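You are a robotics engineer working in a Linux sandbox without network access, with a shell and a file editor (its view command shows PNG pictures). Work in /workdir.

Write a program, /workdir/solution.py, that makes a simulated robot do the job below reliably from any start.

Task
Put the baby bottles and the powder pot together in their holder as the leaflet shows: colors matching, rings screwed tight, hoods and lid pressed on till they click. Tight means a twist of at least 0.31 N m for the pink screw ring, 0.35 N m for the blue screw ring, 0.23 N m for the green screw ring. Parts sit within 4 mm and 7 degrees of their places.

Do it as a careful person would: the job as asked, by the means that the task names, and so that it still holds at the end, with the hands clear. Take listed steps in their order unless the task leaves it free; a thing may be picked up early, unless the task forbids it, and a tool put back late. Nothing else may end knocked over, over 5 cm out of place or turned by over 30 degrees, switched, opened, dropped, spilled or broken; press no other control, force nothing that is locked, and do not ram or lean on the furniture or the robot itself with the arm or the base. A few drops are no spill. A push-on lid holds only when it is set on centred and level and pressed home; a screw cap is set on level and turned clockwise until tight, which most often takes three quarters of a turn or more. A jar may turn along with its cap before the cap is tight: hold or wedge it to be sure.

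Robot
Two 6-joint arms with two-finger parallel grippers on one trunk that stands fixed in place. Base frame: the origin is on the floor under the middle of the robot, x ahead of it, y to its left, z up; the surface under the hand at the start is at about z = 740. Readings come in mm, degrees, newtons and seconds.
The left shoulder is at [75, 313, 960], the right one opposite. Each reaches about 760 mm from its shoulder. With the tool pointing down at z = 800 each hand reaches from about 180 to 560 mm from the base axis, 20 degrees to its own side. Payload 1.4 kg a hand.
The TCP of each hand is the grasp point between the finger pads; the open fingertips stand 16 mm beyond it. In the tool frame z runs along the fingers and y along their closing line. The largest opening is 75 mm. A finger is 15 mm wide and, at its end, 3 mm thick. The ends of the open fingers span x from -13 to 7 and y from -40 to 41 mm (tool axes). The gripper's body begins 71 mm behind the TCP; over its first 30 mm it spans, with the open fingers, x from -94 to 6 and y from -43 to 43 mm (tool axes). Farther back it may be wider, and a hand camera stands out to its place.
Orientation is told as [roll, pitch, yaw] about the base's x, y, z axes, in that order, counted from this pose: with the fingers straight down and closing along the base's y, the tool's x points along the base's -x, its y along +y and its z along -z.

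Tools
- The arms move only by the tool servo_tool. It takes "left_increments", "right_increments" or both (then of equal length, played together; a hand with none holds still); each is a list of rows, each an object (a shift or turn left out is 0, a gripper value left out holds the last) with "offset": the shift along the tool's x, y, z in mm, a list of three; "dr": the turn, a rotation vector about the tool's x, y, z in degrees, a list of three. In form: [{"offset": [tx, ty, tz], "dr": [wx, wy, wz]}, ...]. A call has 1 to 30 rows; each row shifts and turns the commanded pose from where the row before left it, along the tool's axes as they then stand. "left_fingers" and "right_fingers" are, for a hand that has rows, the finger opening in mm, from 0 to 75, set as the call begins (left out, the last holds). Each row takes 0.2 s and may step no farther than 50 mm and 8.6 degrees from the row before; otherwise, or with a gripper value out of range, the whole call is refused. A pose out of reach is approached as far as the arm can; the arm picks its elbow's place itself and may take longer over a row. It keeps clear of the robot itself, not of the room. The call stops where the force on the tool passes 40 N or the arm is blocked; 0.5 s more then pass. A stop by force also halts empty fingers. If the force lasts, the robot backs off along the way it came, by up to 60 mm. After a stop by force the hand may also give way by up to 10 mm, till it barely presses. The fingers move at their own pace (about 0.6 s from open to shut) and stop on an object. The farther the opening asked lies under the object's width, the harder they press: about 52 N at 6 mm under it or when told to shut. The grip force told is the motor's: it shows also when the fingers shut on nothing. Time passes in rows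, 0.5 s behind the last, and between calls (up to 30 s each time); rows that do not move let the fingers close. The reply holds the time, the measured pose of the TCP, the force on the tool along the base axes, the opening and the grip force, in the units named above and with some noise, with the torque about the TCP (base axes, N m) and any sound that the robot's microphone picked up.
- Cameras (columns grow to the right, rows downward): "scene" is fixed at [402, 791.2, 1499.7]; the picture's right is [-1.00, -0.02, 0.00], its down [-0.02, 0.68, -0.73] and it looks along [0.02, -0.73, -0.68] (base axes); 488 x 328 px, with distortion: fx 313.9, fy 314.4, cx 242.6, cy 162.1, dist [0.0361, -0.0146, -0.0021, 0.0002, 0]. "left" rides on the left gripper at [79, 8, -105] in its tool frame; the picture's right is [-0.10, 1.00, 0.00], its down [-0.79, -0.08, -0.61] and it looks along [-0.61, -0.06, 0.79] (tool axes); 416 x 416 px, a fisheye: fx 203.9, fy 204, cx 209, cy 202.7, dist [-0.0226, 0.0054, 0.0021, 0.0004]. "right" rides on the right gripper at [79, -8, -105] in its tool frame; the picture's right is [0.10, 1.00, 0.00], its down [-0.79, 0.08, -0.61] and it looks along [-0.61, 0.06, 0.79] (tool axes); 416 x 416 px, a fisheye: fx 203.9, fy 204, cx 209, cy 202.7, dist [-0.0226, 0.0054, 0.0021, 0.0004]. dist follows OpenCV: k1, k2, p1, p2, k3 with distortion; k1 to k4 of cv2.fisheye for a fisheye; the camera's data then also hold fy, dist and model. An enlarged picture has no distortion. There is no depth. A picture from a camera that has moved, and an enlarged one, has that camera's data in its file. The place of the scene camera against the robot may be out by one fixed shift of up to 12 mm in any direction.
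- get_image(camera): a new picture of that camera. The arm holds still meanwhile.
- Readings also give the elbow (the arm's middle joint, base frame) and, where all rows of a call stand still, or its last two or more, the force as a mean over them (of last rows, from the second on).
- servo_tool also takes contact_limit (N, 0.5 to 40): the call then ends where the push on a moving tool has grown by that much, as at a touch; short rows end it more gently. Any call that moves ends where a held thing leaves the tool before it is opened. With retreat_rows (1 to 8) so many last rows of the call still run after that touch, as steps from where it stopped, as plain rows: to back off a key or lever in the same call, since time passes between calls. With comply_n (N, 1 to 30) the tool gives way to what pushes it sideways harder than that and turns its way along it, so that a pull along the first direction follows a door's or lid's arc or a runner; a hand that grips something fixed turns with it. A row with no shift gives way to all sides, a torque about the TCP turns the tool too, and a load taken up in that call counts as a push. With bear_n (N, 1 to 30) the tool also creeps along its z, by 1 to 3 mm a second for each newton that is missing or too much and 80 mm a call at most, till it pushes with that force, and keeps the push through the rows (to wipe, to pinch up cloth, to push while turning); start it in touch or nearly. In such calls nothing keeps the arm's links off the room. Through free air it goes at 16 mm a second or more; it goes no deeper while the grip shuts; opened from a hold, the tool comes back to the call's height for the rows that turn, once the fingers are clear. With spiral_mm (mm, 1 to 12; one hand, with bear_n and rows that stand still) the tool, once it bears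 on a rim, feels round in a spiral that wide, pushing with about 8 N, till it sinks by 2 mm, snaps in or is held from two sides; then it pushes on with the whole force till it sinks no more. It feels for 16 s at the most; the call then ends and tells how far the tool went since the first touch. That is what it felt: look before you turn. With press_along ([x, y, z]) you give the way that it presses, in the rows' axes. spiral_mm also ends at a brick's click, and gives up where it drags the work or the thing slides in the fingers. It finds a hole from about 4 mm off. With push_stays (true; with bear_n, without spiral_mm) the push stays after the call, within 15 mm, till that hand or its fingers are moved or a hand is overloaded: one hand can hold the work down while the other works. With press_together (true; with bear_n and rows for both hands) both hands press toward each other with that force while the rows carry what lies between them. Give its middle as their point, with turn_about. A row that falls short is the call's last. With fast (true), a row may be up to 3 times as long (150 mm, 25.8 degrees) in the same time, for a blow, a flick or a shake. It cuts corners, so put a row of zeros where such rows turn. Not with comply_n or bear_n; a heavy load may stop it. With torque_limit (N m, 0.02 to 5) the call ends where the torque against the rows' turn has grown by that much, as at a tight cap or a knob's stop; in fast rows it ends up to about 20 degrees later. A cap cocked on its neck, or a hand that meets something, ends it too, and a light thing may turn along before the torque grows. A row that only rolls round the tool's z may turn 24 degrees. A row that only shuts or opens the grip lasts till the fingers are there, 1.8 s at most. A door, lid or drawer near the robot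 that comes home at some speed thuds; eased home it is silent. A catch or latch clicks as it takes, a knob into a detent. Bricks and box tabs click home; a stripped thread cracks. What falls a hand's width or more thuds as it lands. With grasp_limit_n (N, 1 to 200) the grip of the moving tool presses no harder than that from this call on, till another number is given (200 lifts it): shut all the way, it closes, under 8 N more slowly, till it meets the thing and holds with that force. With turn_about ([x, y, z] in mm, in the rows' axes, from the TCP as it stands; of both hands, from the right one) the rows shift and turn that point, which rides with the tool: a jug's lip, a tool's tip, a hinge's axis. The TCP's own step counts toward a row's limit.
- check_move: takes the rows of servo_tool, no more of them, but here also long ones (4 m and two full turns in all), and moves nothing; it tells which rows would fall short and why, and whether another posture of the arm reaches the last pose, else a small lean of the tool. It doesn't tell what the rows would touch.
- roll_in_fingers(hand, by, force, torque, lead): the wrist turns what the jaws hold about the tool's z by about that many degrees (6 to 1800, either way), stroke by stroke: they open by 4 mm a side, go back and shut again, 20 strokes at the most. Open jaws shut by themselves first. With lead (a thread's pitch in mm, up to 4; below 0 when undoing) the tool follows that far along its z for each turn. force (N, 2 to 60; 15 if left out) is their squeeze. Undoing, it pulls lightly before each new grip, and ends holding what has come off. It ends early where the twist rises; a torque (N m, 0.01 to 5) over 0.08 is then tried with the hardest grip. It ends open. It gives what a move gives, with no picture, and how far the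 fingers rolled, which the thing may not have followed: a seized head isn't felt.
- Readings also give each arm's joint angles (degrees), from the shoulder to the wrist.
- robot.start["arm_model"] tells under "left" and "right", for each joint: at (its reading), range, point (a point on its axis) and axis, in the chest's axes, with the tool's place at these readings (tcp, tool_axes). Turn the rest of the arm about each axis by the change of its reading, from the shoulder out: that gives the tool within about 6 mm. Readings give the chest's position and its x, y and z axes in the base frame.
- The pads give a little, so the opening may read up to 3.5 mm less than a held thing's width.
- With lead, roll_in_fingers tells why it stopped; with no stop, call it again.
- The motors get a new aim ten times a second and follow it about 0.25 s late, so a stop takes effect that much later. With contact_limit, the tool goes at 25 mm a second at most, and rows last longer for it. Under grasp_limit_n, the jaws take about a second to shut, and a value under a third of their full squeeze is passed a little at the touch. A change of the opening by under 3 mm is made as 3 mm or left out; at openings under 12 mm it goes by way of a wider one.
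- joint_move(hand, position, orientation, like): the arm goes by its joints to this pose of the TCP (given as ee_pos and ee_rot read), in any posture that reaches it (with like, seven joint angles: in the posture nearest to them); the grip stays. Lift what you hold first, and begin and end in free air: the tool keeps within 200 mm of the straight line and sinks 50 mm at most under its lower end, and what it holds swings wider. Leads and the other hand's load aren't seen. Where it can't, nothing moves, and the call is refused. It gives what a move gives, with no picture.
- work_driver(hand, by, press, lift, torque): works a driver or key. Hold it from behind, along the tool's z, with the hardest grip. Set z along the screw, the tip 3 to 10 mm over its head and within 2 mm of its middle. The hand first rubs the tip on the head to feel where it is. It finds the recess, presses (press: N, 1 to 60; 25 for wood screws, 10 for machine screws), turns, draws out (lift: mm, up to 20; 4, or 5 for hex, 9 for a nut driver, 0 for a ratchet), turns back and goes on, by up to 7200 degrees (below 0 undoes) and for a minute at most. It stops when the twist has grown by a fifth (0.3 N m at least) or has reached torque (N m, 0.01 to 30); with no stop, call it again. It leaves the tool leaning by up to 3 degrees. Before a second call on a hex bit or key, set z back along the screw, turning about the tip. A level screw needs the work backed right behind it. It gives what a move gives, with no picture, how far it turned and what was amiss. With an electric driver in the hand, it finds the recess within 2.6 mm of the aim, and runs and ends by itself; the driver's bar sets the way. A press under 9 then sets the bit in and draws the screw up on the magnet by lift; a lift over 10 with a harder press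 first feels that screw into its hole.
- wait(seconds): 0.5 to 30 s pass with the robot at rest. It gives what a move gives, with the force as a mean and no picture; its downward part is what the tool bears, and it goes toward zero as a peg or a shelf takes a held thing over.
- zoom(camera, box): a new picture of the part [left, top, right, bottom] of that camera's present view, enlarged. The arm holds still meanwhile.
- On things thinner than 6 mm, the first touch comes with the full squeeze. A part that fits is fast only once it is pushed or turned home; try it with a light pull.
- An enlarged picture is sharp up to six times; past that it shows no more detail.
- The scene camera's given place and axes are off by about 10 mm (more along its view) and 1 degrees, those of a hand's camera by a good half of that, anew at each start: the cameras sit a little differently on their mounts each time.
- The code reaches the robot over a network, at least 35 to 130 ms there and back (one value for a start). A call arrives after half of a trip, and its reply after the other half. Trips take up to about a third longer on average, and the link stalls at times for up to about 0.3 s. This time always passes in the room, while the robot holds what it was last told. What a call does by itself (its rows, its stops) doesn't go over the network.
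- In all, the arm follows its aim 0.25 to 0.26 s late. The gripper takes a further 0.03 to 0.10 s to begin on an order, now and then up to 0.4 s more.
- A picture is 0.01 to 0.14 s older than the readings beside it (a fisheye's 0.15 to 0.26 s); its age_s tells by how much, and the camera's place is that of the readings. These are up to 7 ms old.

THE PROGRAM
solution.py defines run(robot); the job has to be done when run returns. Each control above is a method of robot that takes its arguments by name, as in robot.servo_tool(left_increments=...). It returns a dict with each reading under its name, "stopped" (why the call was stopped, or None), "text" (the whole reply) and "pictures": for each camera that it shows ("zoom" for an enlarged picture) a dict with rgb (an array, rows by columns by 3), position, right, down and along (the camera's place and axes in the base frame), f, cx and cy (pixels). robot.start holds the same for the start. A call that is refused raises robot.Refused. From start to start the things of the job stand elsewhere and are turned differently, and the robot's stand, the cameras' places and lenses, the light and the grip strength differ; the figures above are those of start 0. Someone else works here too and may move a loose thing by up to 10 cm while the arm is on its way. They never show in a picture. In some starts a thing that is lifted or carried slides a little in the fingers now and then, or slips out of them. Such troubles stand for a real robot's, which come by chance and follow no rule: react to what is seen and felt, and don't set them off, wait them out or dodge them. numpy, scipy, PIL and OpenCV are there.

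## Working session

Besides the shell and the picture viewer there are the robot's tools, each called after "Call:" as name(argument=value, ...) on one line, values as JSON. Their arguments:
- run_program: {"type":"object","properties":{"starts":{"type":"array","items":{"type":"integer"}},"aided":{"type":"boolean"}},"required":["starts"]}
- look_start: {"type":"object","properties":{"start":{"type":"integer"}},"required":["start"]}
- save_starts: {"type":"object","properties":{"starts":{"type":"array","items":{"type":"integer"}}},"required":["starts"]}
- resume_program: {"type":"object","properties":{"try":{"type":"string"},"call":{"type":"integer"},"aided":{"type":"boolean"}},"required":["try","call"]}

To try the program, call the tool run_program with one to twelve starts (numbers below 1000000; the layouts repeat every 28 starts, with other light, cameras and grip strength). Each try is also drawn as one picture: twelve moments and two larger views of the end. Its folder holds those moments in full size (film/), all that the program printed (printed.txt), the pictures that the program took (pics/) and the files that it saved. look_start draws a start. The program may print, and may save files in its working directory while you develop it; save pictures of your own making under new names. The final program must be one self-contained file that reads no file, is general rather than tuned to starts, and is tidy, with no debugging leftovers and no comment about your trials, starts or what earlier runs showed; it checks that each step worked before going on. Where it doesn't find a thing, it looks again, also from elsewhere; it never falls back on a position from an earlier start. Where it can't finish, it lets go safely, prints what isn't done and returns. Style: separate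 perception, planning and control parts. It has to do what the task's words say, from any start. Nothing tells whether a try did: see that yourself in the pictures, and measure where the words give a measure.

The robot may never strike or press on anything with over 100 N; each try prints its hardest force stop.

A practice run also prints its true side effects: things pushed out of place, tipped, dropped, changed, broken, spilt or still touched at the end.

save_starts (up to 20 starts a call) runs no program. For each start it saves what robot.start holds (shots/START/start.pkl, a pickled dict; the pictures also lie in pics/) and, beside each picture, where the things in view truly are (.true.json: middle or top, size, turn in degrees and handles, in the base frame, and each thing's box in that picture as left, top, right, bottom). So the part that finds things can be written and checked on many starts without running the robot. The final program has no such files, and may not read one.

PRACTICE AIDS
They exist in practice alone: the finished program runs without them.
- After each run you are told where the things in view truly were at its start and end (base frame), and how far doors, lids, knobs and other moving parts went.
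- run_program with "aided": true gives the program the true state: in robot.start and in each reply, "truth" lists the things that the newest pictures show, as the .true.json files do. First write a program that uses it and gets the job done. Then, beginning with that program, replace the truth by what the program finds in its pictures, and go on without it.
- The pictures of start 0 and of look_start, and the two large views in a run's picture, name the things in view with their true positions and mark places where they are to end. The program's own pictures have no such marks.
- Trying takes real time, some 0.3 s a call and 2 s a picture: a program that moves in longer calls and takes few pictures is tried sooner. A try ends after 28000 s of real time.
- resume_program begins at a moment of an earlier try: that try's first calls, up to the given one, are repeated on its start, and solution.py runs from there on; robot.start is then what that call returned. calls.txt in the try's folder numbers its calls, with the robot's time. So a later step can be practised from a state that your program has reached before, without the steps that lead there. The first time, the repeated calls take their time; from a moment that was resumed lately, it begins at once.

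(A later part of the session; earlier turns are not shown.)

```bash
cd /workdir; sed -n 312,345p src/j_job.py; cat src/i_control.py src/g_closeup.py
```

```text
                continue
            self.look_at_held(arm)
            foot = self.look_at_stack(arm, stack)
            if foot is not None:
                return shifted(self.seat_stance(arm, well), foot - well.foot)
        raise self.doubt(stack)

    def close_in(self, arm, well, end):
        """Brings the held part from high over its seat to just over it, by sight; tells the seat's place."""
        hold, handling = self.hold, self.hold.handling
        seat = apply(end, hold.foot)
        self.travel(arm, shifted(end, handling.lift * Z))
        seat = np.r_[self.look_at_seat(arm, well, seat)[:2], seat[2]]
        for _ in range(3):
            over = shifted(end, seat - apply(end, hold.foot))
            tools = [shifted(over, height * Z) for height in (arm.tool[2, 3] - over[2, 3], handling.gate)]
            self.check(arm, arm.line(*tools, speed=10.0, rest=2))
            arm.adapt(0.8)
            before, seat = seat, self.look_at_seat(arm, well, seat)
            if length(flat(seat - before)) < 4.5:
                break
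        return seat

    def lower_on(self, arm, well, end, aside):
        """Lowers the held part onto its seat, or that far aside of it; tells the seat's place."""
        hold, kind = self.hold, self.hold.part.kind
        seat = self.close_in(arm, well, end)
        point = apply(hold.inside, hold.part.shape.centre * (kind == "vent"))
        arm.centre(point, seat + aside * unit(flat(arm.tool[:3, 0])), 0.7)
        self.check(arm, arm.line(shifted(arm.tool, (seat - apply(arm.tool, hold.foot))[2] * Z), speed=6.0, rest=1))
        if kind in ("vent", "teat"):
            self.look_at_held(arm)
        else:
            self.check(arm, arm.push(hold.foot, 5))


# =============================================================================
# Control
# =============================================================================

FELL_SHORT = "it fell short"
IDLE = np.zeros((3, 3))


def read_pose(reply, hand):
    rotation = Rotation.from_euler("xyz", reply[hand + "_ee_rot"], degrees=True).as_matrix()
    return pose(reply[hand + "_ee_pos"], rotation @ DOWN)


def read_joints(reply, hand):
    """The joint angles, sharpened by the finer reading of the TCP."""
    q = np.delete(np.array(reply[hand + "_joint angles"], float), 2)
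    told, reckoned = read_pose(reply, hand), forward(hand, q)
    miss = np.r_[told[:3, 3] - reckoned[:3, 3], turn_vector(told[:3, :3] @ reckoned[:3, :3].T)]
    weight = 1 / np.array([0.1, 0.1, 0.1, 0.07, 0.07, 0.07])
    slope = weight[:, None] * jacobian(hand, q)
    return q + np.linalg.solve(slope.T @ slope + np.eye(6) / 0.06 ** 2, slope.T @ (weight * miss))


def steps_between(poses):
    """The steps from pose to pose, cut up where they are too long for a row."""
    steps = []
    for step in inverse(poses[:-1]) @ poses[1:]:
        count = int(max(length(step[:3, 3]) / 49.0, length(turn_vector(step[:3, :3])) / 8.5)) + 1
        marks = blend(pose(), step, np.linspace(0, 1, count + 1))
        steps += list(inverse(marks[:-1]) @ marks[1:])
    return steps


class Arm:
    """One arm with its readings. Its joints trail their aims by friction, droop, and give under the tool's effort.

    All three are made up for here. An effort is a point in tool axes, a force exerted there, and a torque.
    """

    def __init__(self, body, hand):
        self.body, self.hand = body, hand
        picture = body.reply["pictures"][hand]
        self.lens = Lens(picture)
        self.model = ArmModel(hand, inverse(read_pose(body.reply, hand)) @ camera_pose(picture))
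        self.q, self.command = read_joints(body.reply, hand), None
        self.slack, self.way, self.droop = np.zeros((3, 6))
        self.effort = IDLE
        self.trail = np.array([0.25, 0.7, 0.4, 0.55, 0.45, 0.5])

    @property
    def tool(self):
        return self.model.tool(self.q, self.slack)

    @property
    def opening(self):
        return self.reading("gripper_width")

    @property
    def aim(self):
        """The joint angles that the motors are now told to hold."""
        q = inverse_kinematics(self.hand, self.command)
        return np.where(np.isnan(q), self.q, q)

    def reading(self, name):
        return self.body.reply[f"{self.hand}_{name}"]

    def torques(self, q):
        return joint_torques(self.hand, q, *self.effort)

    def note(self, way):
        q = read_joints(self.body.reply, self.hand) - FLEX * self.torques(self.q)
        self.slack = np.where(way != 0, way, np.clip(self.slack + (q - self.q) / 0.3, -1, 1))
        self.q = q

    def lag(self, most):
        """How much more than expected the joints that have last moved lag behind their aims.

        That tells nothing under an effort, or with the elbow nearly straight.
        """
        surprise = np.clip(self.aim - self.q - self.droop - self.trail * self.way, -most, most)
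        return surprise * (self.way != 0) * (self.effort is IDLE and self.aim[2] > 22)

    def learn(self):
        surprise = self.lag(0.8)
        self.droop = self.droop + 0.15 * surprise
        self.trail = np.clip(self.trail + 0.15 * surprise * self.way, 0.1, 1.3)

    def adapt(self, most=1.2):
        """Fits the droop to the present posture and load; for an arm that has come to rest in free air."""
        if self.command is not None:
            self.droop = np.clip(self.droop + self.lag(most), -2.2, 2.2)

    def relax(self):
        """Ends the tool's effort. After a stop the commanded pose is not known; it is set to the measured one then."""
        if self.command is not None and self.effort is not IDLE:
            self.body.exert({self.hand: IDLE})
        if self.command is None:
            self.command, self.way, self.effort = read_pose(self.body.reply, self.hand), np.zeros(6), IDLE
            with suppress(Mishap):   # it is refused close to the other hand
                self.body.call("joint_move", hand=self.hand, position=self.reading("ee_pos"),
                               orientation=self.reading("ee_rot"), like=self.reading("joint angles"))

    def exerting(self, effort):
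        """The steps of the commanded pose that change the tool's effort where it stands."""
        if self.command is None:
            self.relax()
        before, self.effort = self.torques(self.q), effort
        aims = self.aim + np.linspace(0, 1, 5)[:, None] * GIVE * (self.torques(self.q) - before)
        aims = np.clip(aims[1:], JOINT_MIN, JOINT_MAX)
        return steps_between(np.concatenate([self.command[None], forward(self.hand, aims)]))

    def steps(self, route, speed, pushing):
        """The steps of the commanded pose that lead the joints along a route; notes the way that each last moves."""
        if self.command is None or not pushing:
            self.relax()
        path = paced(self.hand, np.vstack([self.q, route]), speed)
        ways, way, turning = [], np.zeros(6), self.q.copy()
        for q in path:
            moved = (np.abs(q - turning) > 0.12) | ((q - turning) * way > 0)
            way = np.where(moved, np.sign(q - turning), way)
            turning = np.where(moved, q, turning)
            ways.append(way)
        aims = path + self.droop + self.trail * np.array(ways) + GIVE * self.torques(path)
        aims, self.way = np.clip(aims, JOINT_MIN, JOINT_MAX), way
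        return steps_between(np.concatenate([self.command[None], forward(self.hand, aims)]))

    def move(self, route, speed=40.0, **options):
        """Follows a route; a soft part that gives way in the grip stops the arm as if lost, so it goes on then."""
        for _ in range(3):
            stopped = self.body.move({self.hand: route}, speed, **options)
            if "left the tool" not in (stopped or ""):
                break
            route = route[min(length(np.array(route) - self.q).argmin() + 1, len(route) - 1):]
        return stopped

    def line(self, *tools, speed=22.0, **options):
        """Moves the tool straight from pose to pose; tells why it stopped, if it did."""
        ends = [self.tool, *tools]
        path = self.model.nearest(np.concatenate([blend(a, b, np.linspace(0.2, 1, 5)) for a, b in zip(ends, tools)]))
        reached = joint_room(path) > -2
        if not reached[-1]:
            raise Mishap("it is out of reach")
        return self.move(path[reached], speed, **options)

    def centre(self, point, target, within):
        """Brings a point in tool axes over a target with the wrist's joints, which have the least friction."""
        before = np.inf
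        for _ in range(4):
            miss = (target - apply(self.tool, point))[:2]
            if not within < length(miss) < before + 0.7:
                break
            before = length(miss)
            self.relax()
            slope = jacobian(self.hand, self.q, apply(forward(self.hand, self.q), point))[:2, 3:5]
            change = np.clip(np.linalg.solve(slope.T @ slope + 0.2 * np.eye(2), slope.T @ miss), -1.5, 1.5)
            resting, change = self.aim - self.trail * self.way, np.r_[0, 0, 0, change, 0]
            self.way = way = np.sign(change) * (np.abs(change) > 0.1)
            goal = np.where(way != 0, self.q + change + self.droop + self.trail * way, resting)
            run_up = goal - way * (2 * self.trail + 0.9)
            commands = forward(self.hand, np.array([self.aim, run_up, run_up, (run_up + goal) / 2, goal, goal]))
            self.body.play({self.hand: steps_between(commands)}, {self.hand: way})

    def hold(self, rows, **options):
        return self.body.play({self.hand: rows * [pose()]}, **options)

    def open(self, width):
        self.relax()
        self.hold(2, **{self.hand + "_fingers": float(width)})

    def holds(self, handling):
        return self.reading("grasp_force") > 0.5 and self.opening > 0.5 * handling.width

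    def grip(self, handling):
        """Shuts the fingers; tells if they have what they are meant to. If not, they are opened again."""
        self.hold(6, grasp_limit_n=handling.force, **{self.hand + "_fingers": handling.least})
        if self.holds(handling) and abs(self.opening - handling.width) < handling.give:
            return True
        self.open(handling.opening)
        return False

    def push(self, point, force):
        """Pushes straight down at a point in tool axes, which has to be in touch; tells why it stopped, if it did."""
        return self.body.exert({self.hand: (point, -force * Z, 0.0)})

    def feel_round(self):
        """Lets the tool, which bears on a rim, seek the opening in a spiral."""
        self.hold(4, bear_n=8, press_along=(-self.tool[2, :3]).tolist(), spiral_mm=4)
        self.command = None

    def picture(self):
        return Picture(self.body.call("get_image", camera=self.hand)["pictures"][self.hand], self)

    def enlarged(self, region):
        return self.body.call("zoom", camera=self.hand, box=region)["pictures"]["zoom"]

    def close_up(self, parts, margin, floor=0.0):
        return Picture(self.enlarged(framing(self.lens, self.tool @ self.model.mount, parts, margin, floor)), self)


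class Body:
    """The robot's controls, with the state of both arms kept up to date. sounds is all that it has heard."""

    def __init__(self, robot):
        self.robot, self.reply, self.sounds = robot, robot.start, []
        self.arms = {hand: Arm(self, hand) for hand in SIDE}

    def call(self, control, ways=None, **arguments):
        try:
            reply = getattr(self.robot, control)(**arguments)
        except self.robot.Refused as refusal:
            raise Mishap(f"a call was refused ({refusal})") from refusal
        if reply.get("heard"):
            self.sounds.append(str(reply["heard"]))
        if "left_ee_pos" in reply:
            self.reply = reply
            for hand, arm in self.arms.items():
                arm.note((ways or {}).get(hand, np.zeros(6)))
        return reply

    def play(self, steps, ways=None, **options):
        """Plays a list of steps for each moving hand; tells why it stopped, if it did."""
        count = max(len(own) for own in steps.values())
        for first in range(0, count, 30):
            chunks = {hand: [*own, *count * [pose()]][first:min(first + 30, count)] for hand, own in steps.items()}
            rows = {hand + "_increments": [{"offset": step[:3, 3].tolist(), "dr": turn_vector(step[:3, :3]).tolist()}
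                                           for step in chunk] for hand, chunk in chunks.items()}
            stopped = self.call("servo_tool", ways, **rows, **options)["stopped"]
            for hand, chunk in chunks.items():
                arm = self.arms[hand]
                known = arm.command is not None and not stopped
                arm.command = np.linalg.multi_dot([arm.command, *chunk]) if known else None
            if stopped:
                return stopped
        return None

    def exert(self, efforts):
        """Changes the effort of each given hand; tells why it stopped, if it did."""
        return self.play({hand: self.arms[hand].exerting(effort) + 2 * [pose()] for hand, effort in efforts.items()})

    def move(self, routes, speed=40.0, rest=0, pushing=False, **options):
        """Moves each hand through its list of joint angles and rests some rows; tells why it stopped, if it did."""
        steps = {hand: self.arms[hand].steps(route, speed, pushing) + rest * [pose()] for hand, route in routes.items()}
        stopped = self.play(steps, {hand: self.arms[hand].way for hand in routes}, **options)
        for hand in () if stopped else routes:
            arm = self.arms[hand]
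            wanted, there = forward(hand, routes[hand][-1]), forward(hand, arm.q)
            if np.abs(arm.q - routes[hand][-1]).max() > 3.5 and not pushing:
                arm.command, arm.droop = None, arm.droop / 2
            else:
                arm.learn()
            miss = (there - wanted)[:3, 3] * [1.0, 1.0, 0.4]   # a load makes the arm sag
            if length(miss) > 26 or length(turn_vector(wanted[:3, :3].T @ there[:3, :3])) > 7 + 5 * pushing:
                arm.command, stopped = None, FELL_SHORT
        return stopped


# =============================================================================
# Perception: close looks and things that have moved
# =============================================================================

def framing(lens, camera, parts, margin, floor):
    """The square of a camera's view that holds what of the parts lies over a height, with a margin in mm."""
    points = np.vstack([part.skin for part in parts])
    points = apply(inverse(camera), points[points[:, 2] > floor])
    pixels = lens.project(points)
    low, high = pixels.min(0), pixels.max(0)
    half = np.clip(max(high - low) / 2 + margin * lens.focal[0] / length(points.mean(0)), 35, 130)
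    middle = np.clip((low + high) / 2, half, lens.size - half)
    return np.round(np.r_[middle - half, middle + half]).astype(int).tolist()


def grounded(part):
    """The part's pose, put on the table if it is seen in it or barely over it."""
    gap = part.skin[:, 2].min() - TABLE
    return shifted(part.pose, -gap * Z) if gap < 4 else part.pose


def shift_all(parts, motion):
    for part in parts:
        part.pose = pose(apply(motion, part.foot), turn(turn_vector(motion[:3, :3] @ part.pose[:3, :3])))


def level_part(motion, point):
    """What a motion does within the table's plane, at a point."""
    return shifted(turned(pose(), about(2, heading(motion[:3, 0])), point), flat(apply(motion, point) - point))


def fit_tilted(picture, part, others, search, spread, tilt, axes=np.eye(3), pivot=None):
    """The part as it is fitted with the given freedom, and the score of that."""
    for _ in range(3 if part.kind == "vent" else 1):   # seen end on, a vent shows its tilt only faintly
        fit = fit_parts(picture, [part], search, spread, tilt, others, axes, pivot)
        part = part.at(fit.motion @ part.pose)
    return part, float(np.sqrt(fit.quality * overlap(picture, part, others)))


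def fit_held(picture, part, others):
    """The part as it truly sits between the fingers, where it may have slid, swung and been squashed."""
    axes, pivot = picture.tool[:3, :3], apply(picture.tool, 8.0 * Z)
    across = axes[:, 1] @ part.pose[:3, :3]
    give = np.clip(1 - (picture.opening + 0.8) / part.shape.soft, 0, 0.3) if part.shape.soft else 0.0
    squash = pose(rotation=np.eye(3) - give * np.outer(across, across))

    def fitted(angle, search, spread, swing):
        guess = part.at(turned(part.pose, turn(angle * axes[:, 1]), pivot) @ squash)
        found, score = fit_tilted(picture, guess, others, search, spread, swing, axes, pivot)
        place = found.pose @ np.linalg.inv(squash)
        if teat:   # it is too small for its size in the picture to tell its distance
            sight = unit(found.centre - picture.eye)
            weights = axes @ (sight @ axes / [1.0, 1.0, 5.0])
            place = shifted(place, (guess.centre - found.centre) @ weights / (sight @ weights) * sight)
        return part.at(place), score

    vent, teat = part.kind == "vent", part.kind == "teat"
    best = fitted(0, 6.0, (3, 1, 2), 12.0 if vent else (0.7, 0.7 if teat else 3, 0.7))
    for angle in (0, -12, 12, -26, 26):
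        if best[1] < 0.6:
            found, score = fitted(angle, 16.0, (10, 1, 10), 12.0 if vent else (2, 6, 2))
            best = max(best, (found, score - 0.15), key=lambda option: option[1])
    return best


def fit_seated(picture, part, others):
    """The part as it sits on its stack, maybe askew, and the score of that."""
    best = fit_tilted(picture, part, others, 9.0, (6, 6, 4), (3, 3, 0))
    for angle in range(0, 360, 60):
        if best[1] < 0.55:
            guess = part.at(shifted(turned(part.pose, turn(22 * direction(angle)), part.foot), 6 * Z))
            found, score = fit_tilted(picture, guess, others, 14.0, (10, 10, 5), (9, 9, 0))
            best = max(best, (found, score - 0.08), key=lambda option: option[1])
    return best


def rim_search(picture, wells):
    """The motion that best lays the wells' rims on their colours, within a hand's width of where they were."""
    cell, middle, azimuth = 4.0, np.mean([well.foot for well in wells], 0), heading(wells[0].pose[:3, 0])
    line = cell * np.arange(-70, 71)
    pixels = picture.pixels(middle + np.reshape(box(line, line, [wells[0].shape.height]), (len(line), -1, 3)))
    rim = (np.abs(np.hypot(*np.indices((19, 19)) - 9) * cell - 30) < 2.6).astype(np.float32)
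    moves = np.array(box(line[42:-42], line[42:-42], np.arange(-60.0, 61.0, 3.0)))
    scores = 0.0
    for well, offset in zip(wells, WELL_OFFSETS):
        match = cv2.filter2D(sample(picture.paint(well), pixels) * picture.lens.covers(pixels), -1, rim)
        at = np.round((moves + offset * direction(azimuth + moves[:, 2]))[:, :2] / cell).astype(int) + 70
        scores = scores + match[at[:, 0], at[:, 1]]
    move = moves[scores.argmax()]
    return shifted(turned(pose(), about(2, move[2]), middle), flat(move))


def follow_holder(picture, fixed, others):
    """Moves the wells and what is in them to where the picture shows them; tells if they may be lost."""
    wells = [part for part in fixed if part.kind == "well"]
    middle = np.mean([well.foot for well in wells], 0)

    def fitted(motion):
        moved = [part.at(motion @ part.pose) for part in fixed]
        fit = fit_parts(picture, [p for p in moved if p.kind == "well"], 9.0, (15, 15, 2), (0, 0, 4),
                        others + [p for p in moved if p.kind != "well"])
        return fit.quality, level_part(fit.motion @ motion, middle)

    shown = sum(outline(picture, well, others + [p for p in fixed if p is not well]).share
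                for well in wells if length(well.foot - picture.eye) < 430 and picture.sees(well.centre, -20))
    if shown < 1.2:
        return False
    quality, motion = fitted(pose())
    if quality < 0.45:
        second = fitted(rim_search(picture, wells))
        quality, motion = second if second[0] > quality + 0.12 else (quality, motion)
    if quality > 0.4:
        shift_all(fixed, motion)
    return quality < 0.25


def follow_part(picture, part, others):
    """Moves a loose part to where the picture shows it; tells if it is gone from its place to nowhere in view."""
    if (length(part.centre - picture.eye) > 430 or not picture.sees(part.centre, 15)
            or outline(picture, part, others).share < 0.7):
        return False
    best = judge(picture, part, 8.0, others, 2.0)
    if best.score < 0.45:
        near = [s for s in detect(picture, [(part.kind, part.colour)], others, True)
                if length(s.part.centre - part.centre) < 150 and s.score > max(0.55, best.score + 0.2)]
        best = max([best] + near, key=lambda sighting: sighting.score)
    if best.score > 0.55 and length(flat(best.part.centre - part.centre)) > 5:
        part.pose = grounded(best.part)
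    return best.score < 0.15


def review(picture, parts, carried):
    """Brings the parts' places up to date with a wide picture, and tells which ones it misses."""
    fixed = [part for part in parts if not part.loose and part not in carried]
    gone = fixed if fixed and follow_holder(picture, fixed, [p for p in parts if p not in fixed]) else []
    return gone + [part for part in parts if part.loose and part not in carried
                   and follow_part(picture, part, [p for p in parts if p is not part])]
```

```bash
cd /workdir; cat src/h_plan.py
```

```text
# =============================================================================
# Planning
# =============================================================================

SPINS = np.arange(0.0, 360.0, 10.0)
BLOCKER_COST = 8.0
HOP_COST = 3.0
ROLLING = ("bottle", "feeder", "pot", "hood")
TWIST = 50.0
STAND_OFF = 140.0
OTHER = {"left": "right", "right": "left"}


@dataclass
class Handling:
    """How a kind of part is gripped and set in its place."""
    height: float   # of the grip on the part's axis
    depth: float    # of the grip beyond the TCP
    floor: float    # the height on the part that the fingertips stay over
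    width: float
    opening: float
    force: float
    early: float    # how far over its last height it is let go
    gate: float     # how far over that it has to be centred
    lift: float     # how far over that it is clear of its stack
    leeway: float   # how far over that it may seem to be when it is in its place
    ease: float     # the lean of the tool that begins to make setting it in place harder
    leans: tuple = ((-60, 70),)
    skew: float = 0.0   # of the fingers' closing line against the square to the part's axis
    least: float = 0.0   # the opening that the fingers shut to at most
    give: float = 4.0   # by how much the opening may differ from the width

    def __post_init__(self):
        self.lean = np.concatenate([np.arange(low, high + 1, 2.5) for low, high in self.leans])
        lean = self.lean[:, None] + 0 * SPINS
        tip = (FINGERTIP - self.depth) * np.cos(np.radians(lean)) + 8.0 * np.abs(np.sin(np.radians(lean)))
        height = np.maximum(self.height, self.floor + tip)
        rotations = about(2, SPINS) @ about(0, self.skew) @ tool_rotation(0.0, lean)
        self.grasps = pose(height[..., None] * Z, rotations) @ pose(-self.depth * Z)


HANDLING = {
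    "bottle": Handling(72.0, 8.0, 0.0, 51.3, 68, 40, 0.0, 30, 55, 12.0, 28),
    "pot": Handling(40.0, 8.0, 30.0, 51.5, 68, 40, 0.0, 30, 55, 12.0, 28),
    "vent": Handling(87.5, 8.0, 0.0, 33.5, 48, 22, 8.0, 9, 100, 5.0, 40, ((-110, 135),)),
    "teat": Handling(9.0, 10.5, 5.2, 24.8, 44, 8, 0.0, 14, 40, 4.5, 16, least=24.0),
    "ring": Handling(7.0, 10.5, 2.5, 51.3, 66, 45, 6.4, 16, 62, 6.5, 15),
    "feeder": Handling(107.5, 8.0, 96.0, 51.3, 66, 59, 0.0, 30, 55, 12.0, 22),
    "hood": Handling(24.0, 6.0, 10.0, 50.3, 66, 40, 0.0, 13, 56, 7.5, 14, give=8.0),
    "lid": Handling(7.0, 10.5, 2.5, 51.3, 66, 59, 0.0, 13, 40, 6.0, 14),
    "well": Handling(12.0, 8.0, 5.0, 63.7, 74, 59, 0.0, 0, 45, 0.0, 45),
}
# Grips that only serve to bring a part out of a tight or a far place: a vent's tube, its head with the very
# fingertips, a ring's collar, a teat's tip, and the side of what has fallen over.
SPARE_GRIPS = {
    **{kind: [replace(HANDLING[kind], leans=((-135, -62.5), (72.5, 135)))] for kind in ROLLING},
    "vent": [Handling(48.0, 11.5, 0.0, 7.4, 24, 22, 0.0, 0, 0, 0.0, 45, ((-135, -65), (82.5, 135))),
             *(replace(HANDLING["vent"], depth=10.5, opening=45, skew=skew) for skew in (-12.0, 12.0))],
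    "ring": [Handling(18.0, 12.5, 13.8, 43.0, 58, 25, 0.0, 0, 0, 0.0, 45)],
    "teat": [Handling(29.0, 11.0, 0.0, 10.0, 32, 8, 0.0, 0, 0, 0.0, 45, give=6.0)],
}
# The second hand's grip on a feeder's body while the ring is tightened.
STEADYING = Handling(42.0, 1.0, 0.0, 51.3, 75, 59, 0.0, 0, 0, 0.0, 0, ((-90, -90),))


class Mishap(Exception):
    """A step did not go as planned."""


@dataclass
class Carry:
    """One hand takes a part and sets it down. grasp is the tool in the part's frame, end the tool's last pose."""
    hand: str
    part: Part
    handling: Handling
    lean: float
    grasp: np.ndarray
    goal: Part
    end: np.ndarray
    cost: float


@dataclass
class Hold:
    """A part in a hand. inside is its pose in tool axes now, taken the same at first, origin its former pose."""
    hand: str
    part: Part
    handling: Handling
    inside: np.ndarray
    taken: np.ndarray
    origin: np.ndarray

    @property
    def foot(self):
        return self.inside[:3, 3]

    @property
    def skin(self):
        """The load's surface in tool axes; a well stands for the whole holder."""
        offsets = WELL_OFFSETS - WELL_OFFSETS[WELL_ORDER.index(self.part.colour)] if self.part.kind == "well" else [0]
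        return np.vstack([apply(self.inside, self.part.shape.skin + offset * X) for offset in offsets])


def approach_height(part):
    """How far over its grasp the open fingers are clear of a part."""
    handling = HANDLING[part.kind]
    if part.axis[2] < 0.9:
        return max(45.0, part.shape.radius + 36)
    return max(handling.lift, 45.0, part.shape.height - handling.height + 22)


def strain(points):
    """A quick guess, for each hand, of how awkward it is to work at points on the table."""
    radius = np.array([length(flat(points - arm_base(hand))) for hand in SIDE])
    return (np.maximum(radius - 440, 0) / 90) ** 2 + (np.maximum(290 - radius, 0) / 60) ** 2


def cheapest(costs):
    return min(own.min() for own in costs.values())


def longest_run(flags):
    """First index and length of the longest run of true flags round a circle."""
    twice = np.r_[flags, flags]
    return max(((i, int(np.argmin(np.r_[twice[i:i + len(flags)], False]))) for i in range(len(flags))),
               key=lambda run: run[1])


def hands_apart(hand, tools, other_tool):
    """The gap between the two open hands, for each pose of one of them."""
    (own, own_radii), (other, other_radii) = (gripper_balls(h, WIDEST) for h in (hand, OTHER[hand]))
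    distances = length(apply(tools, own)[:, :, None] - apply(other_tool, other))
    return (distances - other_radii - own_radii[:, None]).min((1, 2))


def paced(hand, route, speed):
    """Joint angles along a route, one set for each row of at most speed mm."""
    knots = np.linspace(0, len(route) - 1, 24 * (len(route) - 1) + 1)
    fine = np.stack([np.interp(knots, np.arange(len(route)), column) for column in route.T], 1)
    poses = forward(hand, fine)
    steps = inverse(poses[:-1]) @ poses[1:]
    cost = np.maximum(length(steps[:, :3, 3]), 6.0 * length(turn_vector(steps[:, :3, :3])))
    done = np.r_[0, np.cumsum(cost + 1e-6)]
    count = int(np.ceil(done[-1] / speed))
    count += min(count - 1, 2)
    pace = np.minimum(np.minimum(np.arange(1, count + 1), np.arange(count, 0, -1)), 3.0)
    marks = np.cumsum(pace) / pace.sum() * done[-1]
    return np.stack([np.interp(marks, done, column) for column in fine.T], 1)


class Planner:
    """Chooses grasps, resting places and ways for the arms.

    site holds the wells as they are to stand, stacks the kinds of part that go into each, and failed the carries
    that went wrong, so that they are next tried in another way. grace is by how much the margins are narrowed.
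    """

    def __init__(self, models, room, parts):
        self.models, self.room, self.parts = models, room, parts
        self.site, self.stacks, self.failed, self.grace = self.wells, dict(STACKS), [], 0.0
        self.front = min(part.centre[0] for part in parts)

    @property
    def wells(self):
        return [part for part in self.parts if part.kind == "well"]

    def others(self, *parts):
        return [other for other in self.parts if other not in parts]

    def moving_with(self, part):
        return self.wells if part.kind == "well" else [part]

    def stack(self, well):
        return [well] + sorted((p for p in self.parts if p.well is well), key=lambda p: STEPS.index(p.kind))

    def later(self, part, well):
        """What will stand round a part when its turn comes."""
        step = STEPS.index(part.kind)
        stacks = [Part(kind, own.colour, pose()).seated(own) for own in self.site for kind in self.stacks[own.colour]
                  if STEPS.index(kind) < step + (own is not well)]
        return self.site + stacks + [p for p in self.others(part) if p.loose and STEPS.index(p.kind) >= step]

    def gaps(self, hand, q, opening, obstacles, load=np.zeros((0, 3))):
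        """How far the arm and its load stay from the table, the robot's body, the room and each obstacle."""
        middles, radii = gripper_balls(hand, opening)
        tools, joints = self.models[hand].tool(q), arm_chain(hand, q)[1]
        forearm = joints[:, 3:4] + np.array([[0.0], [0.25], [0.5]]) * (joints[:, 2:3] - joints[:, 3:4])
        points = np.concatenate([forearm, apply(tools, np.vstack([middles, load]))], 1)
        radii = np.r_[np.full(3, 38.0), radii, np.zeros(len(load))]
        gaps = np.full((3 + len(obstacles), len(q)), 99.0)
        gaps[0] = (points[..., 2] - TABLE - radii).min(1)
        gaps[1] = (body_distance(points) - radii)[:, 3:].min(1)
        gaps[2] = (self.room.distance(points) - radii).min(1)
        for row, part in zip(gaps[3:], obstacles):
            near = (length(points[:, ::3] - part.centre) < 150).any(1)
            row[near] = (part.shape.distance(apply(inverse(part.pose), points[near])) - radii).min(1)
        return gaps

    def rate(self, hand, tools, lift, opening, obstacles, ease, under_way=False):
        """The cost of working at each tool pose, coming down from lift mm above it; inf where that can't be.

        A plan that is under way has narrower margins, so that it need not be given up for a small correction.
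        """
        grace = min(self.grace + 3.0 * under_way, 6.0)
        q, high = self.models[hand].joints(tools), self.models[hand].nearest(shifted(tools, lift * Z), 2 * grace)
        room = np.minimum(joint_room(q), joint_room(high)) + grace / 2
        fit = (room > 2.5) & (np.minimum(q[..., 2], high[..., 2]) > 21 - grace) & (np.abs(tools[..., 2, 1]) < 0.65)
        costs = np.full(fit.shape, np.inf)
        if fit.any():
            q, gaps = q[fit], self.gaps(hand, q[fit], opening, obstacles) + grace
            price = np.r_[np.inf, np.inf, [BLOCKER_COST if part.loose else np.inf for part in obstacles]]
            leaning = (angle_between(tools[fit][:, :3, 2], -Z) / ease) ** 2 + 6 * tools[fit][:, 2, 1] ** 2
            cramped = 1.5 * ramp(room[fit], 14, 2) ** 2 + 0.3 * (q[:, 5] / 90) ** 2
            stretched = 2 * ramp(q[:, 2], 55, 21) ** 2 + 4 * ramp(q[:, 2], 40, 21) ** 2
            crowded = (2 * ramp(gaps[1:], 16, 2) ** 2 + np.where(gaps[1:] < 2, price[:, None], 0)).sum(0)
            costs[fit] = np.where(gaps[0] < max(1.5, grace - 2), np.inf, leaning + cramped + stretched + crowded)
        return costs

    def picks(self, part, obstacles, handling=None):
        """For each hand, the costs of taking the part or of setting it down there, by lean and spin."""
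        handling = handling or HANDLING[part.kind]
        tools = part.frame @ handling.grasps
        askew = np.abs(SPINS % 180 - 90) * (part.kind == "well")   # the holder is best gripped along its length
        tools[:, askew > 30] = np.nan
        if part.kind == "well":
            obstacles = obstacles + [part.at(part.pose @ pose(way * WELL_PITCH * X)) for way in (-1, 1)]
        return {hand: self.rate(hand, tools, approach_height(part), handling.opening, obstacles, 45) + (askew / 15) ** 2
                for hand in SIDE}

    def seats(self, goal, obstacles):
        handling = HANDLING[goal.kind]
        tools = shifted(goal.frame @ handling.grasps, handling.early * Z)
        blind = 4 * ramp(handling.lean, 58, 75)[:, None]   # the camera then looks past the stack
        return {hand: self.rate(hand, tools, handling.lift, handling.opening, obstacles, handling.ease) + blind
                for hand in SIDE}

    def still_fits(self, carry):
        """Whether a carry's grasp can be taken as things now stand."""
        part, opening = carry.part, carry.handling.opening
        obstacles = [p.at(p.pose, fixed=True) for p in self.others(*self.moving_with(part))]
        tools = (part.frame @ carry.grasp)[None]
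        return np.isfinite(self.rate(carry.hand, tools, 30.0, opening, obstacles, 45, True)[0])

    def stance(self, hold, goal, now):
        """The tool pose that sets a held part down at its goal, not far from the pose now; None if there is none."""
        handling, spins = hold.handling, np.arange(0.0, 1 if goal.kind == "well" else 360, 5.0)
        tools = goal.frame @ pose(rotation=about(2, spins)) @ inverse(hold.inside)
        tips = apply(tools[0], gripper_balls(hold.hand, handling.width)[0])[:, 2].min()
        tools = shifted(tools, Z * (handling.early if goal.well else np.clip(TABLE + 2 - tips, 0, 8)))
        obstacles = [p.at(p.pose, fixed=True) for p in self.others(*self.moving_with(hold.part))]
        lift, ease = (handling.lift, handling.ease) if goal.well else (30.0, 45)
        costs = self.rate(hold.hand, tools, lift, handling.opening, obstacles, ease, True)
        costs += angle_between(tools[:, :3, 0], now[:3, 0]) / 120
        return tools[costs.argmin()] if np.isfinite(costs.min()) else None

    def refuge(self, hold, now):
        """A tool pose that puts a held part back where it was, or else on a free place of the table."""
        part = hold.part.at(hold.origin)
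        places = [[part]] if part.skin[:, 2].min() < TABLE + 12 else []
        if part.loose:
            places += itertools.islice(self.resting_places(hold.part), 60)
        stances = (self.stance(replace(hold, inside=inside), rest, now)
                   for inside in (hold.inside, hold.taken) for ways in places for rest in ways)
        return next((tool for tool in stances if tool is not None), None)

    def touch(self, part):
        """The hand and the tool pose with which shut fingertips best rest on a part's top."""
        top = part.foot + part.shape.height * Z
        tools = pose(top, tool_rotation(SPINS, np.arange(0.0, 41.0, 5.0)[:, None])) @ pose(-FINGERTIP * Z)
        obstacles = [other for other in self.others(part) if other.well is not part.well]
        costs = {hand: self.rate(hand, tools, 30.0, 0.0, obstacles, 15) for hand in SIDE}
        hand = min(costs, key=lambda own: costs[own].min())
        if np.isinf(costs[hand].min()):
            raise Mishap("there is no room to press it")
        return hand, tools.reshape(-1, 4, 4)[costs[hand].argmin()]

    def viewpoint(self, hold, hover, top, tried):
        """A new tool pose near hover from which the camera looks down on a stack's top, past what the hand holds."""
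        model, gripper = self.models[hold.hand], gripper_blocks(hold.handling.width)
        offsets = [radius * direction(SPINS[::3]) + height * Z for radius, height in ((52, 5), (52, 40), (30, 40))]
        tools = shifted(hover, np.vstack(offsets + [5 * Z]))
        q, rim = model.joints(tools), top.centre + (top.shape.radius + 4) * direction(SPINS[::2])
        gaps = self.gaps(hold.hand, np.nan_to_num(q), hold.handling.width, self.others(hold.part), hold.skin).min(0)
        costs = 3 * ramp(joint_room(q), 8, 0) + 99 * (joint_room(q) < 0) + 20 * ramp(gaps, 16, 0) ** 2
        costs += sum(2.0 * (length((tools - tool)[:, :3, 3]) < 40) for tool in tried)
        for index, tool in enumerate(tools):
            camera = tool @ model.mount
            sight = top.centre - camera[:3, 3]
            bodies = [(block, tool) for block in gripper] + [(hold.part.shape, tool @ hold.inside)]
            costs[index] += (6 * occluded(camera[:3, 3], rim, bodies).mean() + (tool - hover)[2, 3] / 60
                             + ((angle_between(sight, -Z) - 14) / 22) ** 2 + (angle_between(sight, camera[:3, 2]) / 45) ** 4)
        return tools[costs.argmin()]

    def join(self, part, picks, goal, places, handling=None):
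        """The best carry. Both ends share the lean; only for the holder they share the spin, too."""
        handling, options = handling or HANDLING[part.kind], []
        for hand in SIDE:
            rest = places[hand] if part.kind == "well" else places[hand].min(1, keepdims=True)
            total = picks[hand] + rest
            for failed in (carry for carry in self.failed if carry.part is part and carry.hand == hand):
                total = total + 1.5 * ramp(np.abs(handling.lean - failed.lean), 12, 0)[:, None]
            row, spin = np.unravel_index(total.argmin(), total.shape)
            last = spin if part.kind == "well" else places[hand][row].argmin()
            end = shifted(goal.frame @ handling.grasps[row, last], handling.early * Z * bool(goal.well))
            options.append(Carry(hand, part, handling, handling.lean[row], handling.grasps[row, spin], goal, end,
                                 total[row, spin]))
        return min(options, key=lambda carry: carry.cost)

    def resting_places(self, part, well=None, reserved=np.zeros((0, 3))):
        """Free places on the table for a part on its way to a well, the most promising first."""
        spots = np.array(box(np.arange(self.front, 620, 22.0), np.arange(-500, 501, 22.0), [TABLE]))
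        taken = np.vstack([other.skin for other in self.others(part) + self.site] + [reserved])
        margin = np.minimum(length(flat(spots[:, None] - taken)).min(1), self.room.space(spots) + 6) - part.shape.reach
        promise = ((strain(part.centre)[:, None] + 0.4 * strain(spots)).min(0) + length(spots - part.centre) / 600
                   + (strain((well or part).foot)[:, None] + strain(spots)).min(0) + 2 * ramp(margin, 70, 15) ** 2)
        lying = part.kind == "vent" or part.kind in ROLLING and abs(part.axis[2]) < 0.9
        promise[(margin < 18) | (length(flat(spots - part.centre)) < 45) & (not lying)] = np.inf
        while np.isfinite(promise.min()):
            spot = spots[promise.argmin()]
            promise[length(spots - spot) < 40] = np.inf
            ways = [part.at(resting_pose(spot - part.shape.centre[2] * direction(azimuth), azimuth,
                                         *(FALLEN_RESTS | USUAL_RESTS)[part.kind][0])) for azimuth in SPINS[::2] if lying]
            yield [part.at(pose(spot))][:part.kind != "vent"] + [
                way for way in ways
                if self.room.space(way.skin).min() > 10 and length(flat(way.skin[:, None] - taken)).min() > 14]

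    def hop(self, part, reserved=np.zeros((0, 3))):
        """The carry to a resting place from which the part gets to its well best, at the cost of both."""
        well, others = self.well_for(part), self.others(part)
        grips = [(handling, self.picks(part, others, handling))
                 for handling in [HANDLING[part.kind]] + SPARE_GRIPS.get(part.kind, [])]
        handling, picks = min(grips, key=lambda grip: cheapest(grip[1]) + 3 * (grip is not grips[0]))
        later, goal = self.later(part, well), part.seated(well)
        seats, options = self.seats(goal, later), []
        for ways in itertools.islice(self.resting_places(part, well, reserved), 50 * np.isfinite(cheapest(picks))):
            for rest in ways:
                carry = self.join(part, picks, rest, self.picks(rest, others, handling), handling)
                if np.isfinite(carry.cost):
                    carry.cost += min(self.join(rest, self.picks(rest, later), goal, seats).cost, 15.0)
                    options.append(carry)
            if len(options) >= (10 if part.axis[2] > 0.9 and part.kind != "vent" else 40):
                break
        return min(options, key=lambda carry: carry.cost, default=None)

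    def well_for(self, part):
        """The well that a loose part is meant for: the one it is over, or else by its rank from right to left."""
        alike = sorted((p for p in self.parts if p.loose and p.name == part.name), key=lambda p: p.centre[1])
        filled = [p.well.colour for p in self.parts if p.kind == part.kind and p.well]
        colours = [c for c in WELL_ORDER if (part.kind, part.colour) in kit({c: self.stacks[c]}) and c not in filled]
        wells = sorted((well for well in self.site if well.colour in colours), key=lambda well: well.foot[1])
        under = [w for w in wells if length(flat(w.foot - part.centre)) < 22 and part.centre[2] > TABLE + 70]
        return (under + [wells[alike.index(part)]])[0]

    def unblocked(self, carry, depth=0):
        """The carry itself or, where a loose part is in its way, the carry that takes that one aside."""
        if carry is None or not np.isfinite(carry.cost) or depth > 3:
            raise Mishap("there is no way to take it")
        obstacles = [part for part in self.others(carry.part) if part.loose]
        tools = np.array([carry.part.frame @ carry.grasp, carry.end])
        opening = carry.handling.opening
        gaps = self.gaps(carry.hand, self.models[carry.hand].joints(tools), opening, obstacles)[3:].min(1)
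        if gaps.min(initial=99) >= 2:
            return carry
        blocker = obstacles[gaps.argmin()]
        reserved = apply(tools, gripper_balls(carry.hand, opening)[0]).reshape(-1, 3)
        return self.unblocked(self.hop(blocker, reserved), depth + 1)

    def somehow(self, plan, *arguments):
        """What a way of planning yields, with narrower margins if nothing else helps."""
        for grace in (0.0, 2.5, 5.0):
            self.grace = grace
            with suppress(Mishap):
                return plan(*arguments)
        raise Mishap("there is no way to take it")

    def next_carry(self, part, hops):
        """The next carry on a loose part's way into the holder; hops tells how many it has had."""
        well, others = self.well_for(part), self.others(part)
        picks, goal = self.picks(part, others), part.seated(well)
        carry = self.join(part, picks, goal, self.seats(goal, others))
        if carry.cost > HOP_COST * (1 + hops) + cheapest(picks) or np.isinf(carry.cost):
            hop = self.hop(part)
            if hop and hop.cost + HOP_COST * (1 + hops) < carry.cost:
                carry = hop
        return self.unblocked(carry)

    def rescue(self):
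        """A carry that brings out a part which could not be taken once the holder is filled, if there is one."""
        for part in (p for p in self.parts if p.loose):
            well = self.well_for(part)
            later = cheapest(self.picks(part, self.later(part, well)))
            if later > 5 and later > 2 + cheapest(self.picks(part, self.others(part))):
                return self.unblocked(self.hop(part))
        return None

    def site_costs(self, feet):
        """For holders whose wells stand at the given feet, a guess of what the job would cost."""
        radius = np.array([length(flat(feet - arm_base(hand))) for hand in SIDE])
        screwing = ((np.maximum(radius - 440, 0) / 45) ** 2 + (np.maximum(290 - radius, 0) / 30) ** 2).min(0)
        costs = screwing[:, :3].sum(1) + 3 * (ramp(self.room.distance(feet + 60 * Z), 130, 50) ** 2).sum(1)
        for part in (p for p in self.parts if p.loose):
            there = strain(feet[:, WELL_ORDER.index(self.well_for(part).colour)])
            direct = (np.maximum(strain(part.centre)[:, None], there) + 2 * there).min(0)
            costs += np.minimum(direct, HOP_COST + strain(part.centre).min() + 2 * there.min(0))
            gap = length(flat(feet[:, :, None] - part.skin[::3])).min((1, 2)) - 50
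            costs += HOP_COST * np.where(gap < 6, 1.0, 0.2 * ramp(gap, 50, 6))
        return costs

    def holder_carry(self):
        """Chooses where the holder is to stand and tells the next carry toward that; none if it stands well."""
        wells = self.site = self.wells
        poses = np.array(box(np.arange(self.front, 540, 15.0), np.arange(-300, 301, 20.0), np.arange(-180, 180, 10.0)))
        feet = flat(poses)[:, None] + WELL_OFFSETS[:, None] * direction(poses[:, 2:]) + wells[0].foot[2] * Z
        swing = np.abs(wrap(poses[:, 2] - heading(wells[0].pose[:3, 0])))
        keep = (self.room.space(feet).min(1) > 48) & (swing < 115) & (feet[..., 0].min(1) >= self.front)
        costs = self.site_costs(feet[keep]) + 2 * HOP_COST + swing[keep] / 60
        staying = self.site_costs(np.array([[well.foot for well in wells]]))[0]
        picks = {index: self.picks(wells[index], self.others(*wells)) for index in (1, 2)}
        for place in poses[keep][np.argsort(costs)[:min(200, np.sum(costs < staying))]]:
            site = holder_wells(flat(place), place[2])
            in_way = [part for part in self.others(*wells)
                      if min(length(flat(part.skin - well.foot)).min() for well in site) < 56]
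            rest = [part for part in self.others(*wells, *in_way)]
            carry = min((self.join(wells[i], picks[i], site[i], self.picks(site[i], rest)) for i in picks),
                        key=lambda option: option.cost)
            if np.isfinite(carry.cost):
                self.site = site
                if not in_way:
                    return self.unblocked(carry)
                return self.unblocked(self.hop(in_way[0]))
        if staying > costs.min(initial=np.inf) + 25:
            raise Mishap("the holder is out of reach")
        return None

    @staticmethod
    def detours(start, goal):
        """Ways between two sets of joint angles, from the straight one to those that rise or draw the arm in."""
        up = np.array([0, -1, 0, 1, 0, 0])
        rises = sorted(itertools.product((0, 6, 13, 22), repeat=2), key=sum)
        for first, second in rises:
            yield [start + first * up, goal + second * up]
        for drawn_in in ([10, 90, 70], [-8, 85, 80]):
            for first, second in rises:
                middle = [np.r_[q[0], drawn_in, 90, q[5]] for q in (start, goal)]
                yield [start + first * up, *middle, goal + second * up]

    def route(self, hand, start, goal, opening, obstacles, load, upright=None):
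        """Joint angles on the clearest way through the air. upright is an axis of the tool that has to stay so."""
        model, best = self.models[hand], (-np.inf, None)
        for knots in self.detours(start, goal):
            knots = np.clip(knots, JOINT_MIN + 1, JOINT_MAX - 1)
            path = np.vstack([start, paced(hand, np.vstack([start, knots, goal]), 20.0)])
            tools = model.tool(path)
            if upright is not None:
                level = model.joints(turned(tools, align(tools[:, :3, :3] @ upright, Z), tools[:, :3, 3]))[1:-1]
                path[1:-1] = np.where(joint_room(level)[:, None] > 0, level, path[1:-1])
            gaps = self.gaps(hand, path, opening, obstacles, load)
            gone = np.r_[0, np.cumsum(length(np.diff(tools[:, :3, 3], axis=0)))]
            wanted = np.minimum(gaps[:, :1] + 0.1 * gone, gaps[:, -1:] + 0.1 * (gone[-1] - gone)).clip(max=25)
            score = (gaps - wanted).min() + 3
            if score > best[0] + 1:
                best = (score, path[1:])
            if score >= 0:
                break
        return best[1]

    def stroke(self, ring, hands=SIDE):
        """The hand and the tool poses of the best clockwise stroke round a ring."""
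        handling, options = HANDLING["ring"], []
        tools = ring.frame @ handling.grasps[np.isin(handling.lean, np.arange(0, 46, 5))]
        obstacles = [part for part in self.others(ring) if part.well is not ring.well]
        for hand in hands:
            for row, costs in zip(tools, self.rate(hand, tools, 50.0, handling.opening, obstacles, 20)):
                first, count = longest_run(costs < min(costs.min() + 3, BLOCKER_COST))
                run = (first + np.arange(count))[::-1][:19] % len(SPINS)
                if count > 4:
                    options.append((600 / (10 * len(run) - 10) + costs[run].mean(), hand, row[run]))
        if not options:
            raise Mishap("there is no room to turn it")
        return min(options, key=lambda option: option[0])[1:]

    def lifting(self, feeder):
        """The carry that takes a feeder out of its well and back into it."""
        others = self.others(feeder)
        return self.unblocked(self.join(feeder, self.picks(feeder, others), feeder, self.seats(feeder, others)))

    def margins(self, hand, tools, obstacles, load=np.zeros((0, 3))):
        """For each pose of the open hand, the lesser of the degrees left to its joints and of the mm left round it."""
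        q = self.models[hand].joints(tools)
        room = np.minimum(joint_room(q), np.nan_to_num(q[:, 2]) - 21)
        if room.max() > 0:
            room[room > 0] = np.minimum(room[room > 0], self.gaps(hand, q[room > 0], WIDEST, obstacles, load).min(0) - 15)
        return room

    def meeting(self, hold):
        """Where in the air a held feeder is best twisted: the pose of the tool that holds it and that of the other.

        The feeder leans toward the side of the hand on its ring, so that both hands come from above.
        """
        helper, obstacles, count = OTHER[hold.hand], self.others(hold.part), len(SPINS)
        grips, holds = pose(rotation=about(2, SPINS)) @ inverse(hold.inside), STEADYING.grasps[0]
        swept = (np.arange(count)[:, None] - np.arange(int(TWIST / 10) + 1)) % count
        apart = hands_apart(hold.hand, grips, holds[0])[swept].min(-1)
        apart = apart[(np.arange(count) - np.arange(count)[:, None]) % count]
        options = []
        for x, y, z, azimuth in itertools.product((340, 390), (-40, 40), (930, 985, 1040), (105, 125)):
            frame = pose([x, y, z], about(2, SIDE[hold.hand] * azimuth) @ about(1, 45)) @ pose(-hold.part.shape.centre)
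            twisting = self.margins(hold.hand, frame @ grips, obstacles, hold.skin)[swept].min(-1)
            steadying = np.min([self.margins(helper, frame @ holds @ pose(-back * Z), obstacles) + back / 20
                                for back in (0, STAND_OFF / 2, STAND_OFF)], 0)
            scores = np.minimum(np.minimum(steadying[:, None], twisting), apart - 12)
            spin, own = np.unravel_index(scores.argmax(), scores.shape)
            if scores.max() > 2:
                options.append((min(scores.max(), 14) - z / 40, frame @ grips[own], frame @ holds[spin]))
        if not options:
            raise Mishap("there is no room for both hands")
        return max(options, key=lambda option: option[0])[1:]
```

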